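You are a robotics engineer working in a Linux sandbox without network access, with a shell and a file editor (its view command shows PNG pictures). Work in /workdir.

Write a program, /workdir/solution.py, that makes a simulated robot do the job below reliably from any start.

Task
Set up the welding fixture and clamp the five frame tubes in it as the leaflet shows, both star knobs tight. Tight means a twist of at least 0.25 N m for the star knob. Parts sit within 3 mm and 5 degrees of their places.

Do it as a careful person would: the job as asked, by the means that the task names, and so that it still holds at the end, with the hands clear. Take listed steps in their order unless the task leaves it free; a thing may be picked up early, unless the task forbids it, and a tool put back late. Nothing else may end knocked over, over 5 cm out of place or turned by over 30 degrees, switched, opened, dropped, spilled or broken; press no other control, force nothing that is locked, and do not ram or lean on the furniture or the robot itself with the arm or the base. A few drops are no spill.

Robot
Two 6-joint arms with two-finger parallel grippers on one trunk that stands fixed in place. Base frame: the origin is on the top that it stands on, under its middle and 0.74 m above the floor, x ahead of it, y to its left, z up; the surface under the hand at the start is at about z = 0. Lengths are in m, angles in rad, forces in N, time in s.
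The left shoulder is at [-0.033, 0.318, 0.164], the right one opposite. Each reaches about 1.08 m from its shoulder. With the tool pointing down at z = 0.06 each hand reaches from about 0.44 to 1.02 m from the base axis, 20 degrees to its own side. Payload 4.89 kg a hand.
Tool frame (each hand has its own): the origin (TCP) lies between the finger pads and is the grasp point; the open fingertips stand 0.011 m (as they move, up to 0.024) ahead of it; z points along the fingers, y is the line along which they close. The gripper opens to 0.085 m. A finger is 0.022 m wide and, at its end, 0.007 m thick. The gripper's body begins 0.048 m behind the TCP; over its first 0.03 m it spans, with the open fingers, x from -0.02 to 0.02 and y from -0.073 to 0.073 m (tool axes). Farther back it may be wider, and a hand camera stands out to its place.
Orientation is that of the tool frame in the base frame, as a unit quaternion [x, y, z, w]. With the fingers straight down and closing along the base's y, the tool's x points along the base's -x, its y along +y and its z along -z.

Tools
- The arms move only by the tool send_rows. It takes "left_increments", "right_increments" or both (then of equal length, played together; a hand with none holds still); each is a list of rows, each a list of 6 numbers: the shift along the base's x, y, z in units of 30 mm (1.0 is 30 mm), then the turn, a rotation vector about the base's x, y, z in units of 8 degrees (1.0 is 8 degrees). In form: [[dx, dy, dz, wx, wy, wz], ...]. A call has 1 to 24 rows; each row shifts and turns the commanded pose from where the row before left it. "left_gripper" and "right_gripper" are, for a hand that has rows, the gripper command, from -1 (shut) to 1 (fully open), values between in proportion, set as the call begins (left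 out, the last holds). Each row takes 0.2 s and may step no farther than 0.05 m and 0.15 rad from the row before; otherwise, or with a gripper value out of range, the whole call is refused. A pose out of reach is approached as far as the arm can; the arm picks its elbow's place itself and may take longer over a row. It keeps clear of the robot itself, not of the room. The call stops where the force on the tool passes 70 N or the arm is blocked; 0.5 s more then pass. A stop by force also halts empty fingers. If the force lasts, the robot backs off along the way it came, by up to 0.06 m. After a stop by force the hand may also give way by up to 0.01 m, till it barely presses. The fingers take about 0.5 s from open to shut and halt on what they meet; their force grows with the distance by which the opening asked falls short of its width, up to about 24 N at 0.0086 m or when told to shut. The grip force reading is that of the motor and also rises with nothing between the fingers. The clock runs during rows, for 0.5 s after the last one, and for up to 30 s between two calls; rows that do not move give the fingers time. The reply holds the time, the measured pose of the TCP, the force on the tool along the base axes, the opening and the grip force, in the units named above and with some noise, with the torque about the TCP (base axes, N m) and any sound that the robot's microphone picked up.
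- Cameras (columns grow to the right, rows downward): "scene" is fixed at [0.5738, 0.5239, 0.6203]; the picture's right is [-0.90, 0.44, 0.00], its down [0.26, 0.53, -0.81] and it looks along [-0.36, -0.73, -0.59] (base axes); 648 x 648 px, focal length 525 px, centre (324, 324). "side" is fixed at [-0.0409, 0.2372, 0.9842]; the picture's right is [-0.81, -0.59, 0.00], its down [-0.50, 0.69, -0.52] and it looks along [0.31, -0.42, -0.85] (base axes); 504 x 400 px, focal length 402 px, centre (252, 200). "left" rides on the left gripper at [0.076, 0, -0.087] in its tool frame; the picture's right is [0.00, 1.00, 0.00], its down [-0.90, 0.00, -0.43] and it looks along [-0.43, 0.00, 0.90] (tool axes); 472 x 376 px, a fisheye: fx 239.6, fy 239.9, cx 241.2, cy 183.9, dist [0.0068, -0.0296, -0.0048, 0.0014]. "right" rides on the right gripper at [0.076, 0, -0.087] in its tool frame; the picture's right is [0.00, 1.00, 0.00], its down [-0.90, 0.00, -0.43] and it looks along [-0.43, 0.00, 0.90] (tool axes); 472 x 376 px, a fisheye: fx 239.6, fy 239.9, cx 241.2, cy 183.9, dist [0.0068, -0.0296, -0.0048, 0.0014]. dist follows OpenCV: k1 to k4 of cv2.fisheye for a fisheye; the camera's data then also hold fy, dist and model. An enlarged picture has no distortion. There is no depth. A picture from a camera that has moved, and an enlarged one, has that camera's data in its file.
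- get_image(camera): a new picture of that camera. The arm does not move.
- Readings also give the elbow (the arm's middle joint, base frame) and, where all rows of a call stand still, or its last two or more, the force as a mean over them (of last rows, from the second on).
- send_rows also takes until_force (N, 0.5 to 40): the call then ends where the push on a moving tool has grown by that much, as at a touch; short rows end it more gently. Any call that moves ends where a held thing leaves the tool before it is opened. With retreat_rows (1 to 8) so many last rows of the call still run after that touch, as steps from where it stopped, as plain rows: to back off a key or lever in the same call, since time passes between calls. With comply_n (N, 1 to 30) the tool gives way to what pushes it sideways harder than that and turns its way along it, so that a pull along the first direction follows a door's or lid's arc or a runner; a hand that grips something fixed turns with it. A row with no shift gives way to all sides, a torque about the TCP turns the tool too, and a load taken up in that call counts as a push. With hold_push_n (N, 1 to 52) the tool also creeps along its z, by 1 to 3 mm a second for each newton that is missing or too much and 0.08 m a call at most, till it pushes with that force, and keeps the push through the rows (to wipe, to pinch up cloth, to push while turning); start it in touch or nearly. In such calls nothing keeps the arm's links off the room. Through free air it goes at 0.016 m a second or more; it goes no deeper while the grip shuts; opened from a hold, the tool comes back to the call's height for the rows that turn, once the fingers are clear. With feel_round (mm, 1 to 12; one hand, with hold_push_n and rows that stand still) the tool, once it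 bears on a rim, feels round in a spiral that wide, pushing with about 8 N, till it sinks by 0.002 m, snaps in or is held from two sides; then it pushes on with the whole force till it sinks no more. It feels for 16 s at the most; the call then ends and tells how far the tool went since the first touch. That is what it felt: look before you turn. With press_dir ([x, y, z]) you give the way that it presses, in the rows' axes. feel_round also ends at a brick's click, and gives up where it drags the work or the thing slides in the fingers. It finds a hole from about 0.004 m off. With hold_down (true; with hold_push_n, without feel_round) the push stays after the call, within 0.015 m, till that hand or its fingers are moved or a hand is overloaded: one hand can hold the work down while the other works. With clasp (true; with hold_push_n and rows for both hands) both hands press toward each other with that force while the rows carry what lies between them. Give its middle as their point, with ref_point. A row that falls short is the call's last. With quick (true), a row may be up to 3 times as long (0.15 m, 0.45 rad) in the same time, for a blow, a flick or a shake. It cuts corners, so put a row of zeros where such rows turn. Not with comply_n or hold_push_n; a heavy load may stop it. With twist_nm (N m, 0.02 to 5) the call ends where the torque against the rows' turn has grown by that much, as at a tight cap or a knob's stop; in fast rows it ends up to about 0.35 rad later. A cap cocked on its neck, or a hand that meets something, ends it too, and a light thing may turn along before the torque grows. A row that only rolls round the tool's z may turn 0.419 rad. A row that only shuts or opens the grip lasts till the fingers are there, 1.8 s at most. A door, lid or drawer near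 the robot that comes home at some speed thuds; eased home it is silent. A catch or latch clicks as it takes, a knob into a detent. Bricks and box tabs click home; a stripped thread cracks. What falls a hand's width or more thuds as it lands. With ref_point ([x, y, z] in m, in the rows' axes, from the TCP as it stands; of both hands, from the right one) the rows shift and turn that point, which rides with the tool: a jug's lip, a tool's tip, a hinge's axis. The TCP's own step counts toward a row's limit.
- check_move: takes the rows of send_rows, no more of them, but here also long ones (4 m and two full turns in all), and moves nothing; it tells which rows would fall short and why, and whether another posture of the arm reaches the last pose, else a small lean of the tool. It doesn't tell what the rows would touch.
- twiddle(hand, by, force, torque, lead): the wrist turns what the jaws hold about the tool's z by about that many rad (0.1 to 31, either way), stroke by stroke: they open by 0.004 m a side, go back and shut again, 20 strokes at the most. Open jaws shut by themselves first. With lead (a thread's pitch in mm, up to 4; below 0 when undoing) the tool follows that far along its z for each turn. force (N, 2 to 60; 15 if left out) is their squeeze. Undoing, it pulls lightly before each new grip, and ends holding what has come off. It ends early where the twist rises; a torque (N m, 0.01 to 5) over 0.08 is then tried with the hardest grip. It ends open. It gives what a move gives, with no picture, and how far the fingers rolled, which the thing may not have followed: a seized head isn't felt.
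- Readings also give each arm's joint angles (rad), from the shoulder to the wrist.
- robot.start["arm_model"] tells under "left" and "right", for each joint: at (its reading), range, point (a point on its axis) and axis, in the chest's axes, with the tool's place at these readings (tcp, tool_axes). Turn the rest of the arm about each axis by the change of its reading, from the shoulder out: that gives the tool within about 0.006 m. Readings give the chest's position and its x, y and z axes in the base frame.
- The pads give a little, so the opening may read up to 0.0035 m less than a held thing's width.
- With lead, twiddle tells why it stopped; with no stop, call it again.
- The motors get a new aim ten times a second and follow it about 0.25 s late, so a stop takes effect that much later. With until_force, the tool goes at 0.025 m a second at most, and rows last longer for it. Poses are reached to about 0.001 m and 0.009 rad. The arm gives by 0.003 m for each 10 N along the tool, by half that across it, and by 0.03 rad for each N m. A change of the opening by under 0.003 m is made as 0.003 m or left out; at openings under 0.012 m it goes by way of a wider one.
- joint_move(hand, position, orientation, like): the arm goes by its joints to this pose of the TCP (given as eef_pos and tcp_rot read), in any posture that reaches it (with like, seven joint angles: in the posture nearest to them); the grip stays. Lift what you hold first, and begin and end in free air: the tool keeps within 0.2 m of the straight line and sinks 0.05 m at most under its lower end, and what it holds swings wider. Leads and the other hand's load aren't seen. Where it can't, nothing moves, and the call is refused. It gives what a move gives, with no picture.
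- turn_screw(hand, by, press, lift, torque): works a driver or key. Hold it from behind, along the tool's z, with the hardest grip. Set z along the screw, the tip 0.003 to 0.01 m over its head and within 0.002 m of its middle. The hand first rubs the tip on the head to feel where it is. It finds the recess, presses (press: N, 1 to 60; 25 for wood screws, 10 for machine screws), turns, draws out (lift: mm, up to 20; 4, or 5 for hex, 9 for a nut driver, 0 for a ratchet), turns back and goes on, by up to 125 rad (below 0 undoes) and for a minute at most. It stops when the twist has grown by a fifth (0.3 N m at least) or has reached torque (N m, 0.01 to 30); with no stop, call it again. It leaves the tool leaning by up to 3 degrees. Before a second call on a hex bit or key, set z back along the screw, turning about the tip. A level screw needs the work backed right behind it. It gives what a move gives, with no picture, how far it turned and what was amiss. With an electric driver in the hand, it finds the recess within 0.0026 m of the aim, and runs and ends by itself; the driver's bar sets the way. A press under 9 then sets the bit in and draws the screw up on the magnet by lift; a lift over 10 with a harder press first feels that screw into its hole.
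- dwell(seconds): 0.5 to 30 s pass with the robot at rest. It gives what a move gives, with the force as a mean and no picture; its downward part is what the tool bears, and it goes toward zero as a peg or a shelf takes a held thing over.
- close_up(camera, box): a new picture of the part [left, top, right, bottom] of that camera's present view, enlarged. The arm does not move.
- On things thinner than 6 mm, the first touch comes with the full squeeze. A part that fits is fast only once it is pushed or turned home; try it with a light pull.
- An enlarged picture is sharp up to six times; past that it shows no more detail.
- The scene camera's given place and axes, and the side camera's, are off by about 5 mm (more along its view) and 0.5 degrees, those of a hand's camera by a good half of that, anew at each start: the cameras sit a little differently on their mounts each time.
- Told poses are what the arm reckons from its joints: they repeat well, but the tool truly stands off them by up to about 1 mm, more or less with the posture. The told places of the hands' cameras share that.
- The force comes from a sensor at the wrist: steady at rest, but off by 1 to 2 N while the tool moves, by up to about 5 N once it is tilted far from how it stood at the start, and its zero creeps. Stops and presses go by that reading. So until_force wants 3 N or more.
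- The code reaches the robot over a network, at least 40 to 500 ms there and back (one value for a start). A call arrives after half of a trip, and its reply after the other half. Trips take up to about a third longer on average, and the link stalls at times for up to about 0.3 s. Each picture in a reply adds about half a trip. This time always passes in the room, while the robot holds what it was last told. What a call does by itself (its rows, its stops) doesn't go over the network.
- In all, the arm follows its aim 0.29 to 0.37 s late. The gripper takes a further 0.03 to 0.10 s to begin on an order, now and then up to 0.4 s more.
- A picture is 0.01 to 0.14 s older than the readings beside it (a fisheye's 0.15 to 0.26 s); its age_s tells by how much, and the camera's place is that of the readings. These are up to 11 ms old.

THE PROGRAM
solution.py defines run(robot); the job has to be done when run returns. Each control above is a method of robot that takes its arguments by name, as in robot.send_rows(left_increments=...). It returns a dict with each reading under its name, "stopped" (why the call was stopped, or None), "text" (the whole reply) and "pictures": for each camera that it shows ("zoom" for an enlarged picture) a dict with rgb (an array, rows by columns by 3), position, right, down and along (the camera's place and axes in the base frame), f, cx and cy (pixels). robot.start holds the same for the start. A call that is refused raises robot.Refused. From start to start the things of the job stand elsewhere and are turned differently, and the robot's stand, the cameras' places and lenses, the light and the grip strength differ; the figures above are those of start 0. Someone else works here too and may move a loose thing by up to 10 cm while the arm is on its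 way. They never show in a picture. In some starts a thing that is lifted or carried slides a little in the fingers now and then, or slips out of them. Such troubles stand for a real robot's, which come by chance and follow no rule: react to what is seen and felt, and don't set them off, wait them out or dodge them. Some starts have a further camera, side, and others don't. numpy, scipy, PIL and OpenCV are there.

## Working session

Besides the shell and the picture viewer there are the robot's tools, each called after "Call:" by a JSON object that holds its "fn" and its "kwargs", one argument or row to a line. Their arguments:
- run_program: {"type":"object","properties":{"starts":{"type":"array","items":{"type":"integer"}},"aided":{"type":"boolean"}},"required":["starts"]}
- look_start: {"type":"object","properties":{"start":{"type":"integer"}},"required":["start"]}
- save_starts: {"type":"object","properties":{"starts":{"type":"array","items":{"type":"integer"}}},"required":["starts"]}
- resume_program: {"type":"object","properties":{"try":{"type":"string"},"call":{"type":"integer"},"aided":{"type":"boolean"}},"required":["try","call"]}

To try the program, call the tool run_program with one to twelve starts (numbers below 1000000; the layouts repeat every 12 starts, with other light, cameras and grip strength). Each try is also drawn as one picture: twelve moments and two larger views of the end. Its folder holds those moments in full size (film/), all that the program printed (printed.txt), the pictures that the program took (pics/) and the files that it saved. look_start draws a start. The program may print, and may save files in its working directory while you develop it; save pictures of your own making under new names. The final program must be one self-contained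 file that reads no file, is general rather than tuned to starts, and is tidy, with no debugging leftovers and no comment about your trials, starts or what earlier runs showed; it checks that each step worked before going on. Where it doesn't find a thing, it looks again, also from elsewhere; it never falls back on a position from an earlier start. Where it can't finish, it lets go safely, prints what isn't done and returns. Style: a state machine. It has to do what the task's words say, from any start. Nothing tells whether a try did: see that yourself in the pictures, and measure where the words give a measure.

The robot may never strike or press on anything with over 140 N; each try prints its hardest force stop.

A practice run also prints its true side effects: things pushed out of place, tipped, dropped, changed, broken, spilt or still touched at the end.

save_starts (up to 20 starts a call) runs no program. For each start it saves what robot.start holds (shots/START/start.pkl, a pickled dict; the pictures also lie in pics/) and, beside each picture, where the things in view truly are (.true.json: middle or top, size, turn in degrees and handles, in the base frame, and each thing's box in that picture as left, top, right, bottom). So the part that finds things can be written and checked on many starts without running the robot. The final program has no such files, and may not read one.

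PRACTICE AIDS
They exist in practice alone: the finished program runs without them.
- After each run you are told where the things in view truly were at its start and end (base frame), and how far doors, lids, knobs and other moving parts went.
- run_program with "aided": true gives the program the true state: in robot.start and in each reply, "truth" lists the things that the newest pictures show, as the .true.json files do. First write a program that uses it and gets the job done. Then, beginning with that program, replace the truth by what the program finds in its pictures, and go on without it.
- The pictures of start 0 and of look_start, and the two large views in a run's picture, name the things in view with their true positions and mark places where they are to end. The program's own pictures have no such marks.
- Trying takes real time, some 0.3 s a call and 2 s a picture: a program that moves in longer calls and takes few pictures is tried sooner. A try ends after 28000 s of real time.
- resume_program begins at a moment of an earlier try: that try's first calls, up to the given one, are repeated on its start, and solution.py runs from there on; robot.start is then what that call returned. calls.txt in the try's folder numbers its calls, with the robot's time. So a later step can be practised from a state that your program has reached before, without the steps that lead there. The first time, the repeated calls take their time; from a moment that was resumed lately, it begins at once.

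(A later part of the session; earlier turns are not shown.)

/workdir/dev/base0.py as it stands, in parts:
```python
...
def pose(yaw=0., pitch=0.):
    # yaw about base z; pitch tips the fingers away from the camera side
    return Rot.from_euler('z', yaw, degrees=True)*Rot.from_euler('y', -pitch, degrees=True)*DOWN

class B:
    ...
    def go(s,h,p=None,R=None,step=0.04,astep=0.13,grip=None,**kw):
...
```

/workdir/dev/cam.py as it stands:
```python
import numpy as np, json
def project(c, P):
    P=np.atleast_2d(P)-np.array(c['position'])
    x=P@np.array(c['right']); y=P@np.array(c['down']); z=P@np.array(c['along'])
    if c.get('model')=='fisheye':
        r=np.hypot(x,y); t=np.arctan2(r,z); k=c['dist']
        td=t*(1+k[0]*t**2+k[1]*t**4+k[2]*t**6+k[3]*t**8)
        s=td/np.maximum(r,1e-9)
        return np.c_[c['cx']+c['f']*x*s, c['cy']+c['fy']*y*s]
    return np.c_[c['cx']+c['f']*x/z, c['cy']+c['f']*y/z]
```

View /workdir/v/a.png

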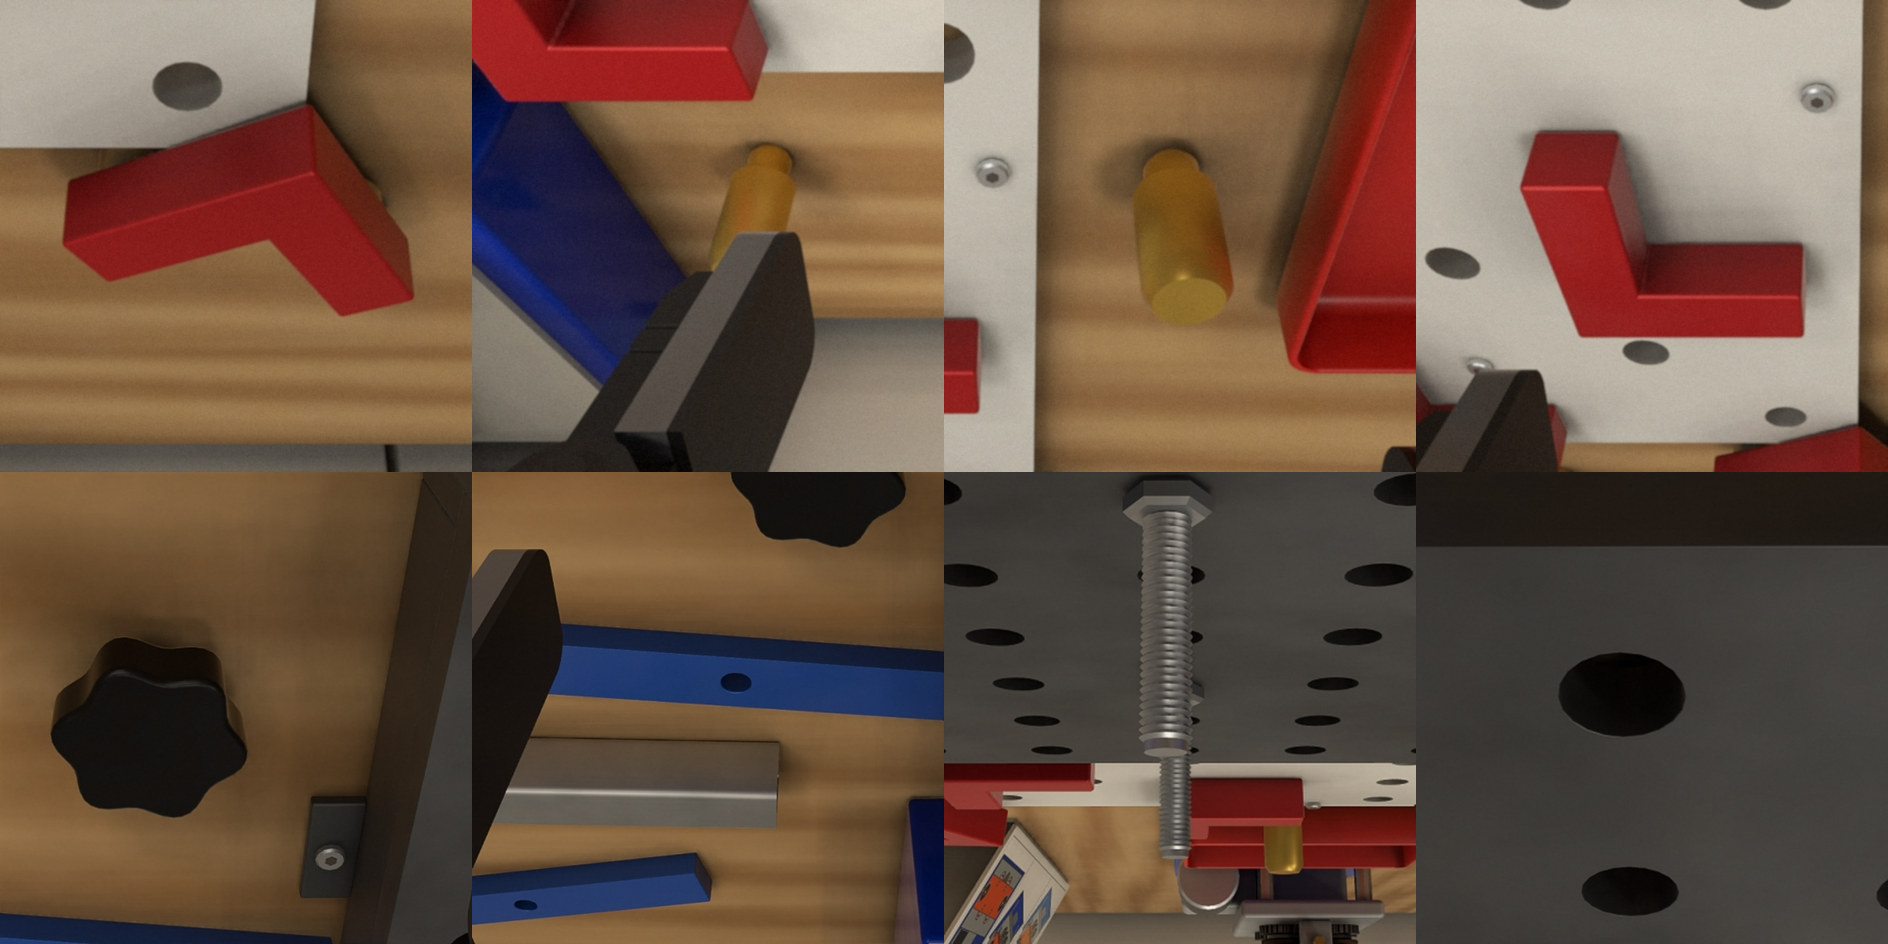

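View /workdir/v/b.png

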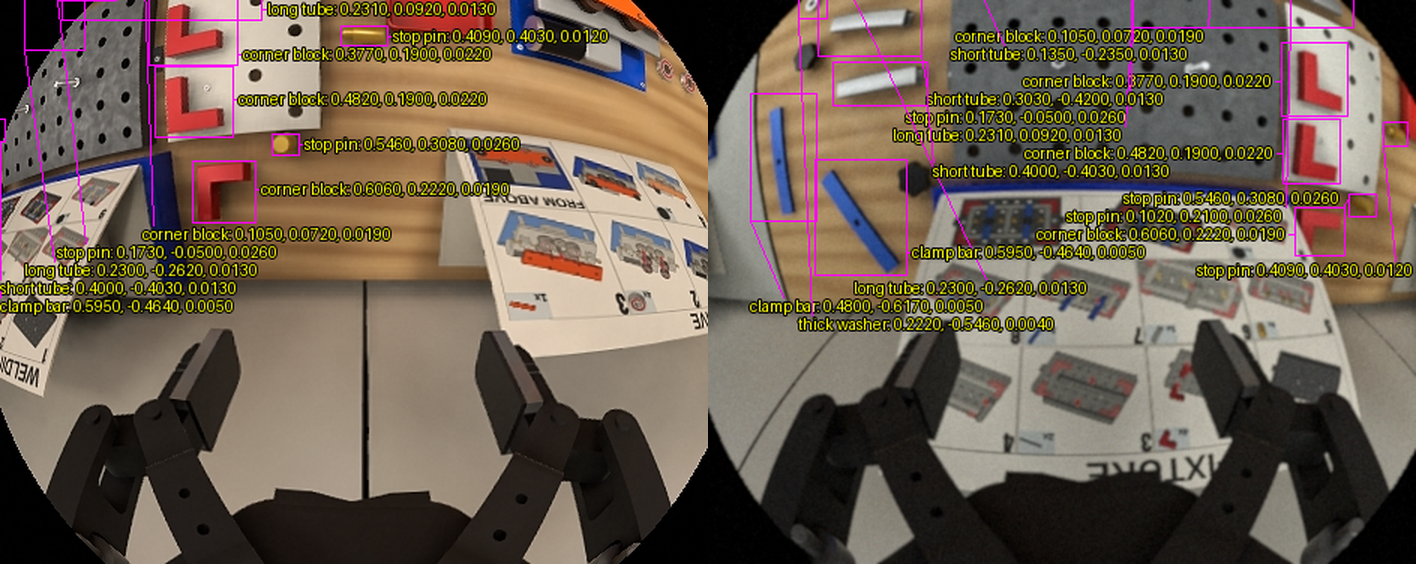

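```bash
cd /workdir
cat dev/base0.py dev/cam.py > solution.py; cat >> solution.py <<'EOF'
LOG=[]
def shot(b,h,box=None,tag=''):
    r=b.r.get_image(camera=h) if box is None else b.r.close_up(camera=h,box=box)
    p=list(r['pictures'].values())[0]
    st=b.r.dwell(seconds=0.5)
    LOG.append(dict(tag=tag,h=h,pic=p,state={k:v for k,v in st.items() if k not in('text','truth','pictures')}))
def run(robot):
    b=B(robot)
    yc=-0.04
    b.go('left',[0.45,0.45,0.35],pose(0,0))
    for p,y,t in [([0.42,yc,0.30],0,-20),([0.40,yc,0.2],0,-10),([0.40,yc,0.2],60,-10),([0.40,yc,0.2],120,-10),([0.38,yc,0.25],170,-20),([0.40,yc,0.2],90,0),([0.40,yc,0.2],-60,-10),([0.36,yc-0.08,0.14],0,10)]:
        b.go('right',p,pose(y,t)); robot.dwell(seconds=0.5)
        shot(b,'right',[141,60,341,260],'plate'); 
        if y in(0,90): shot(b,'right',None,'fish')
    # gripper portraits
    b.go('right',[0.40,-0.15,0.22],pose(0,0))
    b.go('left',[0.40,0.2,0.3],pose(-90,0))
    b.go('left',[0.40,0.10,0.27],pose(-90,64.5))
    for yaw in (0,90):
        b.go('right',[0.40,-0.15,0.22],pose(yaw,0),grip=1)
        for g in ((1,0.0,-0.4,-1) if yaw else (1,-0.4)):
            b.go('right',grip=g); robot.dwell(seconds=0.7)
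            shot(b,'left',[161,104,321,264],'grip%d_%s'%(yaw,g))
            if yaw: shot(b,'right',None,'own_%s'%g)
    b.go('right',grip=1)
    b.go('left',[0.40,0.2,0.3],pose(-90,0))
    b.go('right',[0.40,-0.35,0.3],pose(0,0))
    # the pole and the leaflet from the side
    b.go('left',[0.35,0.1,0.3],pose(-170,40)); shot(b,'left',None,'pole')
    b.go('left',[0.3,0.0,0.35],pose(-170,0)); shot(b,'left',None,'pole')
    b.go('left',[0.45,0.35,0.3],pose(-90,0))
    b.go('left',[0.62,0.3,0.25],pose(-90,50)); shot(b,'left',None,'leaflet')
    b.go('left',[0.5,0.45,0.35],pose(0,0)); shot(b,'left',None,'wall')
    pickle.dump(LOG,open('log1.pkl','wb'))
EOF
```

```text
(no output)
```

Call:
{"fn": "run_program", "kwargs": {
  "starts": [3]
}}

```text
start 3: the program ran to its end; ended at 139 s after 94 calls; force stops 0; side effects: none; picture: runs/007_start3/film.png
truly, at the start (base frame, m): corner block middle [0.377, 0.345, 0.022], turned -90.0 degrees; corner block middle [0.377, 0.24, 0.022], turned -90.0 degrees; corner block middle [0.558, 0.35, 0.02], turned 103.0 degrees; corner block middle [0.482, 0.24, 0.022], turned -90.0 degrees; stop pin middle [0.159, 0.115, 0.026], turned -102.0 degrees; stop pin middle [0.101, 0.195, 0.026], turned -49.0 degrees; stop pin middle [0.14, 0.252, 0.026], turned 74.0 degrees; stop pin middle [0.371, 0.421, 0.026], turned -128.0 degrees; long tube middle [0.226, 0.13, 0.013], turned -93.0 degrees; long tube middle [0.231, -0.214, 0.013], turned -96.0 degrees; short tube middle [0.211, -0.46, 0.013], turned -116.0 degrees; short tube middle [0.404, -0.349, 0.013], turned -98.0 degrees; short tube middle [0.406, -0.551, 0.013], turned 8.0 degrees; clamp bar middle [0.466, -0.398, 0.005], turned -90.0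 degrees; thick washer middle [0.106, -0.148, 0.004], turned -152.0 degrees; clamp bar middle [0.583, -0.398, 0.005], turned -74.0 degrees
truly, at the end (base frame, m): corner block middle [0.377, 0.345, 0.022], turned -90.0 degrees; corner block middle [0.377, 0.24, 0.022], turned -90.0 degrees; corner block middle [0.558, 0.35, 0.02], turned 103.0 degrees; corner block middle [0.482, 0.24, 0.022], turned -90.0 degrees; stop pin middle [0.159, 0.115, 0.026], turned -102.0 degrees; stop pin middle [0.101, 0.195, 0.026], turned -49.0 degrees; stop pin middle [0.14, 0.252, 0.026], turned 74.0 degrees; stop pin middle [0.371, 0.421, 0.026], turned -128.0 degrees; long tube middle [0.226, 0.13, 0.013], turned -93.0 degrees; long tube middle [0.231, -0.214, 0.013], turned -96.0 degrees; short tube middle [0.211, -0.46, 0.013], turned -116.0 degrees; short tube middle [0.404, -0.349, 0.013], turned -98.0 degrees; short tube middle [0.406, -0.551, 0.013], turned 8.0 degrees; clamp bar middle [0.466, -0.398, 0.005], turned -90.0 degrees; thick washer middle [0.106, -0.148, 0.004], turned -152.0 degrees; clamp bar middle [0.583, -0.398, 0.005], turned -74.0 degrees
0.4  0.1  0.27] F [2.8, -0.3, -0.5] w 0.0851 q [-0.098, -0.286, 0.0, 2.328, 1.848, 0.454, -1.789] rerr 0.24
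right at [0.4002, -0.1499, 0.2201] want [ 0.4  -0.15  0.22] F [-0.2, 0.2, -0.6] w 0.0851 q [0.356, -0.138, 0.0, 2.026, 1.885, 1.569, 0.358] rerr 0.34
right at [0.4002, -0.1499, 0.2202] want [ 0.4002 -0.1499  0.2201] F [0.0, 0.1, -0.8] w 0.0851 q [0.356, -0.138, 0.0, 2.026, 1.885, 1.569, 0.358] rerr 0.16
right at [0.4002, -0.1499, 0.2201] want [ 0.4002 -0.1499  0.2202] F [0.1, 0.3, -0.5] w 0.0255 q [0.356, -0.138, 0.0, 2.026, 1.885, 1.569, 0.358] rerr 0.11
right at [0.4001, -0.15, 0.2197] want [ 0.4  -0.15  0.22] F [0.1, 0.0, -0.6] w 0.0847 q [0.358, -0.138, 0.0, 2.028, 1.888, 1.571, -1.211] rerr 0.2
right at [0.4001, -0.1499, 0.2197] want [ 0.4001 -0.15    0.2197] F [-0.2, -0.1, -0.6] w 0.0847 q [0.358, -0.138, 0.0, 2.028, 1.887, 1.573, -1.208] rerr 0.16
right at [0.4, -0.1501, 0.2196] want [ 0.4001 -0.1499  0.2197] F [0.0, -0.1, -0.5] w 0.0429 q [0.358, -0.138, 0.0, 2.028, 1.887, 1.573, -1.208] rerr 0.0
right at [0.3999, -0.1501, 0.2196] want [ 0.4    -0.1501  0.2196] F [-0.1, -0.2, -0.7] w 0.0255 q [0.358, -0.138, 0.0, 2.028, 1.888, 1.573, -1.208] rerr 0.0
right at [0.3999, -0.1501, 0.2196] want [ 0.3999 -0.1501  0.2196] F [0.0, -0.1, -0.3] w 0.0 q [0.358, -0.138, 0.0, 2.028, 1.888, 1.573, -1.208] rerr 0.0
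right at [0.3999, -0.1501, 0.2195] want [ 0.3999 -0.1501  0.2196] F [-0.2, 0.0, -0.7] w 0.0851 q [0.358, -0.138, 0.0, 2.028, 1.888, 1.573, -1.21] rerr 0.0
left at [0.3992, 0.1995, 0.3] want [0.4 0.2 0.3] F [-0.1, -0.8, 0.1] w 0.0851 q [0.237, -0.262, 0.0, 1.918, 1.66, 1.569, -1.33] rerr 0.4
right at [0.4, -0.3504, 0.3003] want [ 0.4  -0.35  0.3 ] F [-0.4, 0.4, -0.9] w 0.0851 q [-0.195, -0.417, 0.0, 2.016, 1.6, 1.569, -0.194] rerr 0.28
left at [0.3505, 0.0995, 0.2995] want [0.35 0.1  0.3 ] F [1.8, -0.2, 3.5] w 0.0851 q [0.333, 0.106, 0.0, 1.573, 1.045, 1.26, -2.744] rerr 0.57
left at [0.2999, -0.0002, 0.3498] want [0.3  0.   0.35] F [-0.2, -0.6, 0.0] w 0.0851 q [0.77, -0.065, 0.0, 1.627, 1.564, 1.567, -2.196] rerr 0.26
left at [0.4494, 0.3506, 0.3002] want [0.45 0.35 0.3 ] F [0.1, -0.8, 0.4] w 0.0851 q [-0.169, -0.279, 0.0, 1.927, 1.641, 1.571, -1.738] rerr 0.36
left at [0.6201, 0.2998, 0.2503] want [0.62 0.3  0.25] F [1.9, -0.9, -0.6] w 0.0851 q [-0.356, 0.208, 0.0, 1.716, 1.531, 0.771, -2.094] rerr 0.13
left at [0.4997, 0.4497, 0.35] want [0.5  0.45 0.35] F [0.1, -1.1, -0.2] w 0.0851 q [-0.374, -0.171, 0.0, 1.719, 1.55, 1.574, -0.375] rerr 0.23
```

```bash
cd /workdir; ls runs/007_start3; cat > dev/showlog.py <<'EOF'
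import pickle,sys
from PIL import Image, ImageDraw
L=pickle.load(open(sys.argv[1],'rb')); cols=int(sys.argv[3]); 
sel=[l for l in L if any(l['tag'].startswith(t) for t in sys.argv[4:])]
M=Image.new('RGB',(472*cols,472*((len(sel)+cols-1)//cols)))
for j,l in enumerate(sel):
    im=Image.fromarray(l['pic']['rgb']); ImageDraw.Draw(im).text((3,3),l['tag'],fill=(255,255,0))
    M.paste(im,((j%cols)*472,(j//cols)*472))
M.save(sys.argv[2])
EOF
python3 dev/showlog.py runs/007_start3/log1.pkl v/a.png 3 grip; python3 dev/showlog.py runs/007_start3/log1.pkl v/b.png 4 own pole leaflet wall
```

```text
calls.txt
film
film.png
log1.pkl
pics
printed.txt
solution.py
```

View /workdir/v/a.png

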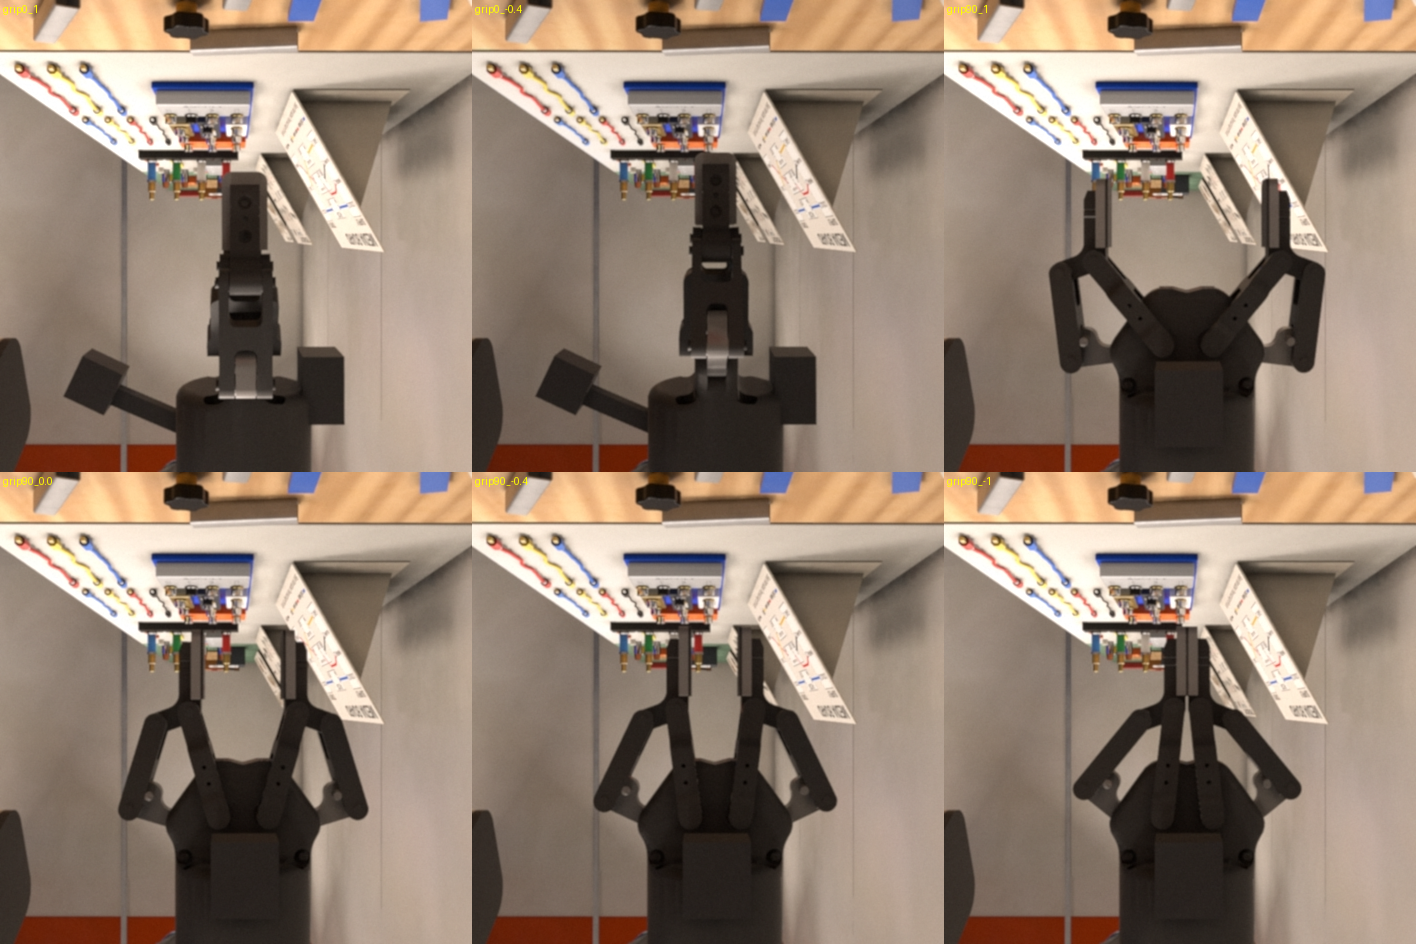

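View /workdir/v/b.png

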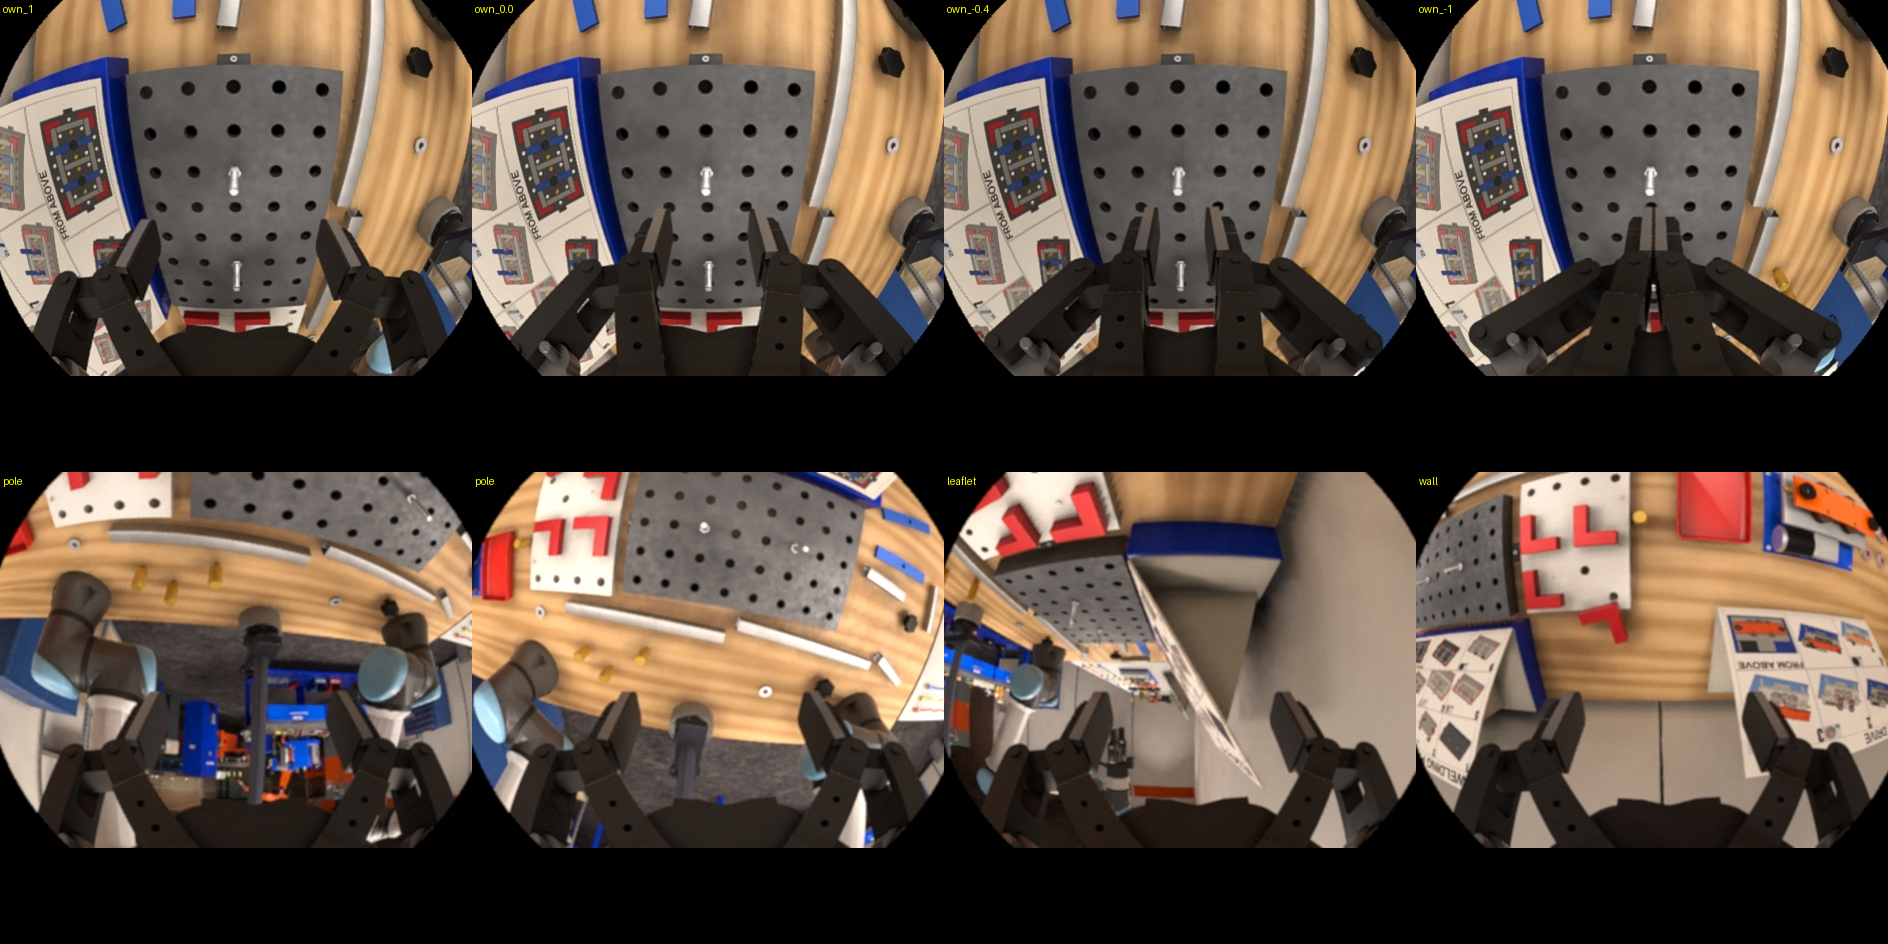

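```bash
cd /workdir; cat > dev/cal1.py <<'EOF'
import pickle,sys,numpy as np,cv2
sys.path.insert(0,'dev')
from cam import *
from scipy.spatial.transform import Rotation as Rot
from scipy.optimize import least_squares
L=pickle.load(open('runs/007_start3/log1.pkl','rb'))
P=[l for l in L if l['tag']=='plate']
G=np.array([[x,y,0] for x in np.arange(-2,3)*.05 for y in (np.arange(8)-3.5)*.05 if not(x==0 and abs(abs(y)-.075)<1e-6)])
def Rc(c): return np.array([c['right'],c['down'],c['along']]).T
obs=[]
ims=[]
for k,l in enumerate(P):
    c=l['pic']; g=cv2.cvtColor(c['rgb'],cv2.COLOR_RGB2GRAY).astype(np.float32)
    s=l['state']; Rt=Rot.from_quat(s['right_tcp_rot']).as_matrix()
    print('mount',np.round(Rt.T@(c['position']-np.array(s['right_eef_pos'])),4),np.round(Rot.from_matrix(Rt.T@Rc(c)).as_rotvec(),4),c['f'],c['cx'],c['cy'])
    ims.append(c['rgb'])
cv2.imwrite('v/a.png',np.vstack([np.hstack(ims[:4]),np.hstack(ims[4:])])[:,:,::-1])
def proj(c,x,W):
    R=Rc(c)@Rot.from_rotvec(x[3:6]).as_matrix(); p=c['position']+Rc(c)@x[:3]
    q=(W-p)@R
    return np.c_[c['cx']+c['f']*x[6]*q[:,0]/q[:,2],c['cy']+c['f']*x[6]*q[:,1]/q[:,2]]
from scipy.ndimage import map_coordinates
def plate(x,G): return Rot.from_euler('z',x[3]).apply(G*x[4])+x[:3]
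x=np.array([0,0,0,0,0,0,1., 0.40,-0.04,0.04,0,1,0.008])
ang=np.arange(24)*np.pi/12; D=np.c_[np.cos(ang),np.sin(ang),0*ang]
for it,rng in enumerate((0.007,0.006,0.004,0.003,0.002)):
    obs=[]
    for k,l in enumerate(P):
        c=l['pic']; g=cv2.cvtColor(c['rgb'],cv2.COLOR_RGB2GRAY).astype(np.float32)
        for j,h in enumerate(plate(x[7:],G)):
            rr=np.linspace(-rng,rng,41)+x[12]
            W=h+D[:,None,:]*rr[None,:,None]
            uv=proj(c,x,W.reshape(-1,3))
            if uv.min()<3 or uv.max()>468: continue
            v=map_coordinates(g,uv[:,::-1].T,order=1).reshape(24,41)
            d=np.gradient(v,axis=1); i=d[:,1:-1].argmax(1)+1
            if np.percentile(v[:,-1],10)<50 or np.median(d.max(1))<1.5: continue
            for a in range(24):
                w=np.clip(d[a]-0.5*d[a,i[a]],0,None); t=(w*np.arange(41)).sum()/max(w.sum(),1e-6)
                q=uv.reshape(24,41,2)[a]; obs.append((k,j,a,*(q[0]+(q[-1]-q[0])*t/40)))
    obs=np.array(obs); K=obs[:,0].astype(int);J=obs[:,1].astype(int);A=obs[:,2].astype(int)
    def res(x):
        out=np.zeros(len(obs)); H=plate(x[7:],G)
        for k,l in enumerate(P):
            m=K==k; c=l['pic']
            R=Rc(c)@Rot.from_rotvec(x[3:6]).as_matrix(); p=c['position']+Rc(c)@x[:3]
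            d=np.c_[(obs[m,3]-c['cx'])/c['f']/x[6],(obs[m,4]-c['cy'])/c['f']/x[6],np.ones(m.sum())]@R.T
            W=p+d*((x[9]-p[2])/d[:,2])[:,None]
            out[m]=np.linalg.norm(W-H[J[m]],axis=1)-x[12]
        return out*1000
    r=least_squares(res,x,loss='soft_l1',f_scale=0.3,x_scale=1e-3); x=r.x
    print(len(obs),np.round(x,5),'med',np.median(np.abs(r.fun)))
for k in range(len(P)):
    m=K==k; d=D[A[m],:2]; e=r.fun[m]; ok=np.abs(e)<1
    print(k,m.sum()//24,np.round(np.linalg.lstsq(np.c_[d,np.ones(len(d))][ok],e[ok],rcond=None)[0],3),np.median(np.abs(e)).round(3))
np.save('dev/cal3r.npy',x)
EOF
python3 dev/cal1.py
```

```text
mount [ 0.0762  0.0005 -0.0868] [-0.3466 -0.3496  1.5426] 477.5 236.4 298.2
mount [ 0.0762  0.0004 -0.0865] [-0.3472 -0.35    1.5407] 477.5 236.4 298.2
mount [ 0.0758  0.0004 -0.0866] [-0.3465 -0.3486  1.5421] 477.5 236.4 298.2
mount [ 0.0758 -0.0002 -0.0867] [-0.3496 -0.3485  1.5413] 477.5 236.4 298.2
mount [ 0.0761 -0.0006 -0.0864] [-0.3494 -0.3492  1.5394] 477.5 236.4 298.2
mount [ 0.076  -0.0001 -0.0865] [-0.3492 -0.3466  1.541 ] 477.5 236.4 298.2
mount [ 0.0766  0.0002 -0.0866] [-0.348  -0.3491  1.541 ] 477.5 236.4 298.2
mount [ 0.0764  0.0007 -0.0866] [-0.3472 -0.3494  1.5419] 477.5 236.4 298.2
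3504 [ 8.70000e-04 -5.30000e-04  9.10000e-04 -5.03000e-03  5.00000e-03
  3.82000e-03  1.00237e+00  4.04740e-01 -3.97900e-02  3.90400e-02
  1.92000e-03  9.97940e-01  8.03000e-03] med 0.10664558123162776
3552 [ 9.50000e-04 -4.40000e-04  8.40000e-04 -5.07000e-03  4.80000e-03
  5.58000e-03  1.00199e+00  4.04830e-01 -3.97700e-02  3.91000e-02
  6.80000e-04  9.98120e-01  8.04000e-03] med 0.07412325892146125
3720 [ 9.6000e-04 -4.4000e-04  7.0000e-04 -5.0800e-03  4.7300e-03  5.7200e-03
  1.0023e+00  4.0483e-01 -3.9770e-02  3.9200e-02  5.4000e-04  9.9794e-01
  8.0500e-03] med 0.07750685473469857
3792 [ 9.70000e-04 -4.80000e-04  6.80000e-04 -5.16000e-03  4.72000e-03
  5.68000e-03  1.00252e+00  4.04830e-01 -3.97600e-02  3.91900e-02
  5.80000e-04  9.97820e-01  8.05000e-03] med 0.07805298922779982
3840 [ 9.60000e-04 -5.00000e-04  6.60000e-04 -5.22000e-03  4.74000e-03
  5.69000e-03  1.00254e+00  4.04830e-01 -3.97600e-02  3.92000e-02
  5.90000e-04  9.97870e-01  8.05000e-03] med 0.08007100633724856
0 27 [-0.031 -0.063 -0.012] 0.083
1 19 [0.074 0.036 0.011] 0.088
2 18 [ 0.096 -0.04  -0.02 ] 0.083
3 19 [-0.092 -0.024  0.008] 0.088
4 24 [-0.021 -0.014 -0.002] 0.08
5 21 [ 0.017  0.007 -0.007] 0.07
6 18 [-0.005  0.105  0.028] 0.085
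7 14 [-0.012  0.    -0.007] 0.07
```

View /workdir/v/a.png

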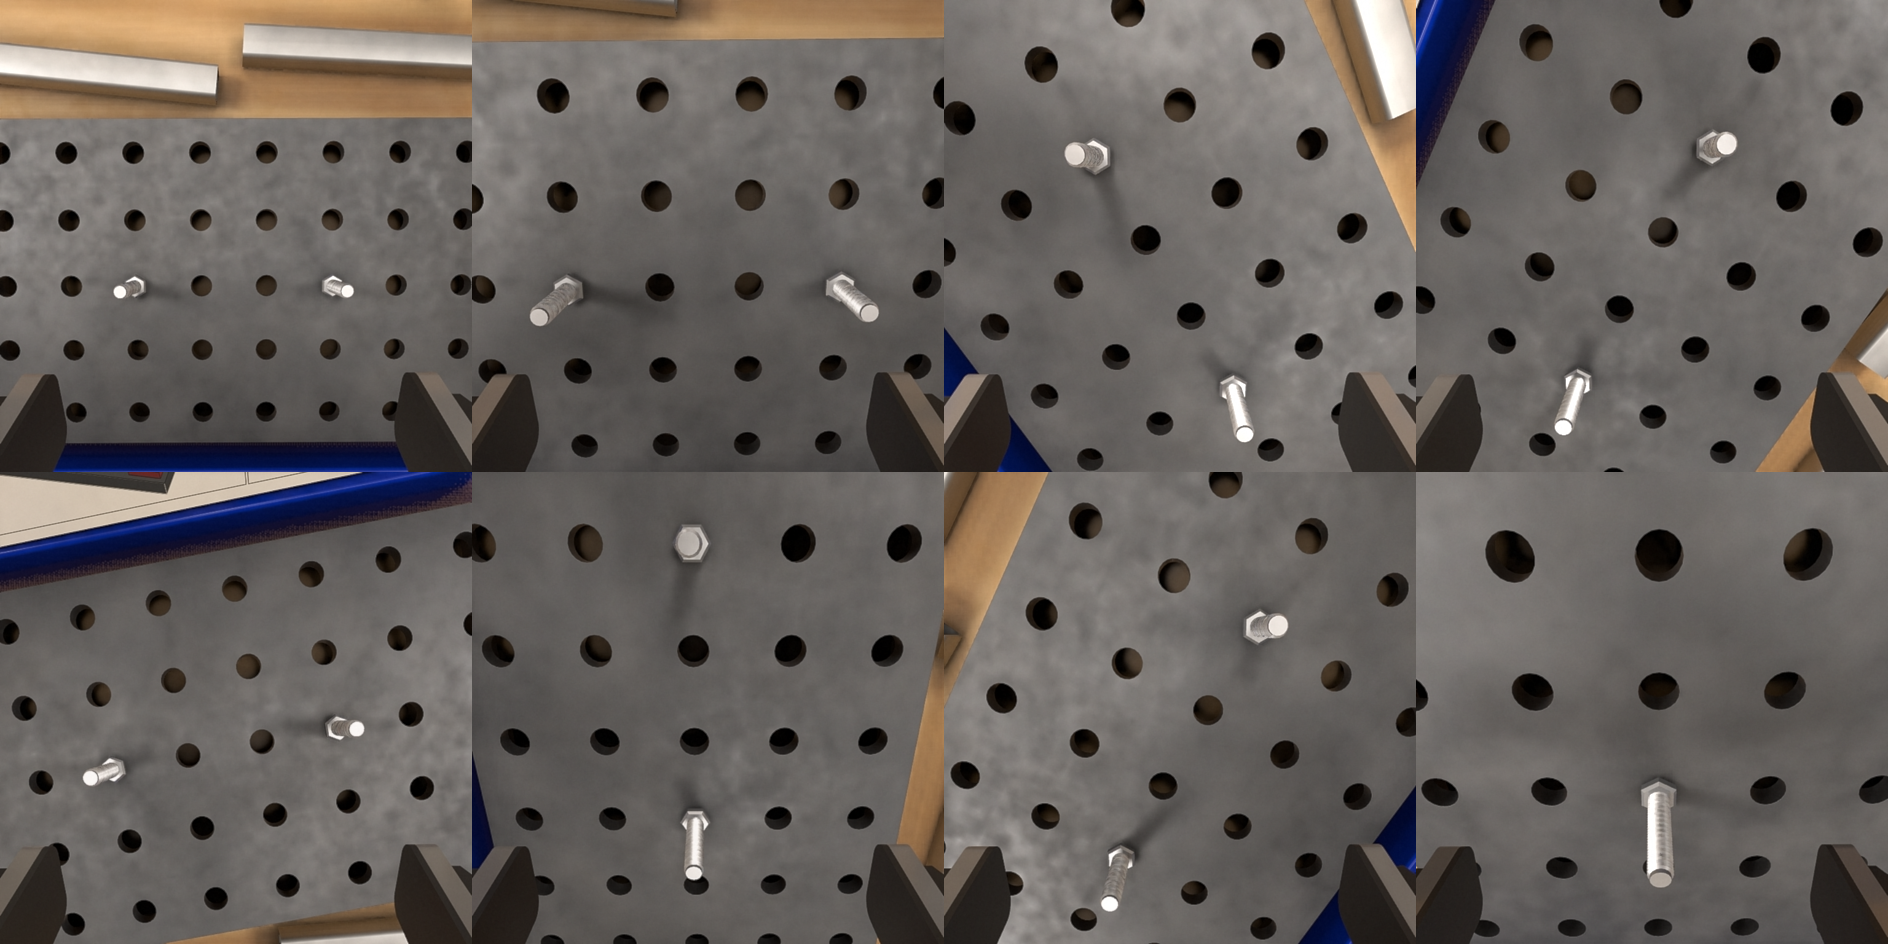

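```bash
cd /workdir; cat dev/base0.py dev/cam.py | sed 's/^        print(h,.at.*$/        pass/' > dev/base1.py; cat >> dev/base1.py <<'EOF'
LOG=[]
def shot(b,h,box=None,tag=''):
    r=b.r.get_image(camera=h) if box is None else b.r.close_up(camera=h,box=box)
    p=list(r['pictures'].values())[0]
    LOG.append(dict(tag=tag,h=h,pic=p,state={k:v for k,v in b.last.items() if k not in('text','truth','pictures')}))
    return p
def W(w): return w/0.085*2-1
def rep(b,h,tag):
    r=b.last=b.r.dwell(seconds=0.6)
    print(tag,r[h+'_eef_pos'],r[h+'_tcp_rot'],'F',r[h+'_mean force'],'T',r[h+'_torque'],'w',r[h+'_width'],r[h+'_finger_force'])
def raw(b,h,rows,**kw):
    b.last=b.r.send_rows(**{h+'_increments':[[x/0.03 for x in r[:3]]+[np.degrees(x)/8 for x in r[3:]] for r in rows]},**kw)
    return b.last
EOF
cp dev/base1.py solution.py; cat >> solution.py <<'EOF'
def show(b,tag,yaws=(0,90)):
    b.go('right',[b.last['right_eef_pos'][0],b.last['right_eef_pos'][1],0.2])
    for y in yaws:
        b.go('right',[0.40,-0.05,0.22],pose(y,0)); rep(b,'right',tag+' held')
        shot(b,'left',[201,124,281,204],tag+' side%d'%y)
    shot(b,'right',[161,130,321,290],tag+' own')
    b.go('right',[0.40,-0.05,0.22],pose(0,-60))
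    b.go('right',[0.40,-0.05,0.22],Rot.from_euler('x',50,degrees=True)*pose(0,0))
    shot(b,'left',[201,124,281,204],tag+' under')
    b.go('right',[0.40,-0.05,0.22],pose(0,0))
def item(b,tag,p,yaw,w):
    b.go('right',[p[0],p[1],0.2],pose(yaw,0),grip=W(w+0.02))
    b.go('right',[p[0],p[1],p[2]+0.03]); rep(b,'right',tag+' empty')
    b.go('right',p,step=0.01)
    b.go('right',grip=-1); rep(b,'right',tag+' shut')
    show(b,tag)
    b.go('right',[p[0],p[1],0.2],pose(yaw,0)); b.go('right',[p[0],p[1],p[2]+0.03]);b.go('right',[p[0],p[1],p[2]+0.001],step=0.01,until_force=10)
    print(tag,'down',b.last['stopped'],b.last['right_eef_pos'])
    b.go('right',grip=W(w+0.02)); b.go('right',[p[0],p[1],0.2])
def run(robot):
    b=B(robot)
    b.go('right',[0.40,-0.1,0.25],pose(0,0)); rep(b,'right','a'); rep(b,'right','a2')
    for k in range(4):
        r=raw(b,'right',[[0.0003,0,0,0,0,0.002]]); print(r['right_eef_pos'],r['right_tcp_rot'],shot(b,'right',[0,0,60,60])['right'])
    for k in range(4):
        r=raw(b,'right',[[-0.0003,0,0,0,0,-0.002]]); print(r['right_eef_pos'],r['right_tcp_rot'],shot(b,'right',[0,0,60,60])['right'])
    for k in range(4):
        r=raw(b,'right',[[0,0.03*(-1)**k,0,0,0,0.1*(-1)**k]]*2); print(r['right_eef_pos'],r['right_tcp_rot']); rep(b,'right','  settled')
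    b.go('left',[0.40,0.45,0.3],pose(-90,0))
    b.go('right',[0.40,-0.05,0.25],pose(0,0))
    def cam_on():
        b.go('left',[0.40,0.4,0.3],pose(-90,0)); b.go('left',[0.40,0.17,0.25],pose(-90,64.5))
    b.go('left',[0.45,0.62,0.4],pose(-90,0))
    b.go('right',[0.377,0.215,0.2],pose(0,0),grip=W(0.044)); b.go('right',[0.375,0.215,0.07]); rep(b,'right','empty')
    b.go('right',[0.375,0.215,0.047],step=0.01); b.go('right',grip=-1); rep(b,'right','shut')
    b.go('right',[0.375,0.215,0.07],step=0.005); b.go('right',[0.375,0.215,0.2]); b.go('right',[0.40,-0.05,0.22])
    cam_on(); show(b,'block')
    # try it into the plate: corner (+x,-y)
    b.go('right',[0.478,-0.215,0.2]); b.go('right',[0.478,-0.215,0.09]); rep(b,'right','over'); shot(b,'right',[141,100,341,300],'block over')
    b.go('right',[0.478,-0.215,0.06],step=0.004,until_force=10); print(b.last['stopped']); rep(b,'right','in')
    b.go('right',grip=W(0.044)); b.go('right',[0.478,-0.215,0.2]);shot(b,'right',[141,100,341,300],'block placed')
    item(b,'washer',[0.106,-0.148,0.026],0,0.028)
    item(b,'bar',[0.466,-0.398,0.026],90,0.028)
    item(b,'tube',[0.404,-0.349,0.03],82,0.025)
    b.go('right',[0.3,-0.45,0.25],pose(0,-20)); shot(b,'right',[91,34,391,334],'knobs')
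    pickle.dump(LOG,open('log1.pkl','wb'))
EOF
```

```text
(no output)
```

Call:
{"fn": "run_program", "kwargs": {
  "starts": [3]
}}

```text
start 3: the program ran to its end; ended at 232 s after 133 calls; force stops 0; side effects: none; picture: runs/008_start3/film.png
truly, at the start (base frame, m): corner block middle [0.377, 0.345, 0.022], turned -90.0 degrees; corner block middle [0.377, 0.24, 0.022], turned -90.0 degrees; corner block middle [0.558, 0.35, 0.02], turned 103.0 degrees; corner block middle [0.482, 0.24, 0.022], turned -90.0 degrees; stop pin middle [0.159, 0.115, 0.026], turned -102.0 degrees; stop pin middle [0.101, 0.195, 0.026], turned -49.0 degrees; stop pin middle [0.14, 0.252, 0.026], turned 74.0 degrees; stop pin middle [0.371, 0.421, 0.026], turned -128.0 degrees; long tube middle [0.226, 0.13, 0.013], turned -93.0 degrees; long tube middle [0.231, -0.214, 0.013], turned -96.0 degrees; short tube middle [0.211, -0.46, 0.013], turned -116.0 degrees; short tube middle [0.404, -0.349, 0.013], turned -98.0 degrees; short tube middle [0.406, -0.551, 0.013], turned 8.0 degrees; clamp bar middle [0.466, -0.398, 0.005], turned -90.0 degrees; thick washer middle [0.106, -0.148, 0.004], turned -152.0 degrees; clamp bar middle [0.583, -0.398, 0.005], turned -74.0 degrees
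truly, at the end (base frame, m): corner block middle [0.377, 0.345, 0.022], turned -90.0 degrees; corner block middle [0.48, -0.19, 0.044], turned -90.0 degrees; corner block middle [0.558, 0.35, 0.02], turned 103.0 degrees; corner block middle [0.482, 0.24, 0.022], turned -90.0 degrees; stop pin middle [0.159, 0.115, 0.026], turned -102.0 degrees; stop pin middle [0.101, 0.195, 0.026], turned -49.0 degrees; stop pin middle [0.14, 0.252, 0.026], turned 74.0 degrees; stop pin middle [0.371, 0.421, 0.026], turned -128.0 degrees; long tube middle [0.226, 0.13, 0.013], turned -93.0 degrees; long tube middle [0.231, -0.214, 0.013], turned -96.0 degrees; short tube middle [0.211, -0.46, 0.013], turned -116.0 degrees; short tube middle [0.404, -0.349, 0.013], turned -98.0 degrees; short tube middle [0.406, -0.551, 0.013], turned 8.0 degrees; clamp bar middle [0.465, -0.398, 0.005], turned -90.0 degrees; thick washer middle [0.106, -0.148, 0.004], turned -152.0 degrees; clamp bar middle [0.583, -0.398, 0.005], turned -74.0 degrees
.0474] [0.002, 1.0, 0.0, 0.0] F [0.11, -0.38, 0.76] T [-0.04, -0.02, 0.02] w 0.0239 27.8
block held [0.4, -0.0502, 0.2199] [-0.003, 1.0, 0.0, -0.001] F [-0.13, 0.17, -3.21] T [-0.07, 0.05, 0.0] w 0.0239 27.9
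block held [0.3998, -0.0497, 0.22] [-0.706, 0.708, -0.001, 0.002] F [-0.2, -0.23, -2.69] T [-0.02, -0.05, 0.01] w 0.0239 28.3
over [0.4778, -0.215, 0.0904] [-0.002, 1.0, 0.001, -0.001] F [0.14, -0.28, -2.18] T [0.01, 0.05, 0.0] w 0.0239 27.7
STOP stopped in row 8 (right hand): the force on the tool changed by as much as was asked; the commanded pose now lies on the row's line, as far along as the tool got
stopped in row 8 (right hand): the force on the tool changed by as much as was asked; the commanded pose now lies on the row's line, as far along as the tool got
in [0.4779, -0.2151, 0.0697] [-0.002, 1.0, 0.001, -0.001] F [-0.04, -0.07, -2.32] T [0.02, 0.07, 0.02] w 0.0239 27.3
washer empty [0.1057, -0.1477, 0.0552] [-0.002, 1.0, 0.0, -0.001] F [-0.08, -0.59, -0.17] T [0.08, -0.02, 0.01] w 0.0483 0.0
washer shut [0.106, -0.1481, 0.0273] [-0.002, 1.0, -0.001, -0.001] F [-0.12, -0.26, 0.34] T [0.1, 0.01, 0.02] w 0.0281 27.6
washer held [0.3996, -0.0498, 0.2197] [0.002, 1.0, 0.0, 0.0] F [-0.34, -0.29, -0.76] T [0.1, -0.05, 0.01] w 0.0281 27.8
washer held [0.3996, -0.0498, 0.2196] [-0.705, 0.709, 0.001, -0.001] F [-0.33, -0.02, -0.59] T [0.04, -0.05, 0.01] w 0.0281 27.9
washer down None [0.1056, -0.1485, 0.0275]
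bar empty [0.4657, -0.3974, 0.0565] [-0.705, 0.709, -0.002, 0.002] F [0.0, 0.11, -0.13] T [-0.01, 0.07, 0.03] w 0.0475 0.0
bar shut [0.466, -0.3983, 0.0254] [-0.705, 0.709, -0.001, 0.001] F [-0.18, 0.2, -0.53] T [0.09, -0.04, 0.0] w 0.0281 27.6
bar held [0.4003, -0.0503, 0.221] [-0.001, 1.0, 0.0, -0.002] F [-0.04, -0.32, -2.1] T [0.05, -0.04, 0.01] w 0.0281 27.5
bar held [0.4002, -0.0503, 0.2193] [-0.705, 0.71, -0.001, 0.001] F [-0.27, 0.17, -2.06] T [-0.03, 0.03, 0.0] w 0.0281 28.3
bar down None [0.4656, -0.3986, 0.0268]
tube empty [0.4049, -0.349, 0.0595] [-0.655, 0.756, -0.001, -0.001] F [-0.22, -0.06, -0.38] T [0.02, -0.04, 0.03] w 0.0448 0.0
tube shut [0.4041, -0.3489, 0.03] [-0.655, 0.756, -0.001, -0.001] F [0.41, -0.09, -0.4] T [0.04, 0.0, 0.04] w 0.0251 27.5
tube held [0.4007, -0.0509, 0.2195] [-0.003, 1.0, 0.002, 0.0] F [-0.12, -0.38, -2.33] T [0.04, -0.05, 0.03] w 0.0251 27.9
tube held [0.3994, -0.0499, 0.2195] [-0.705, 0.71, 0.001, 0.003] F [0.26, -0.09, -1.98] T [0.07, 0.05, 0.02] w 0.0251 28.1
tube down None [0.4038, -0.3487, 0.0301]
```

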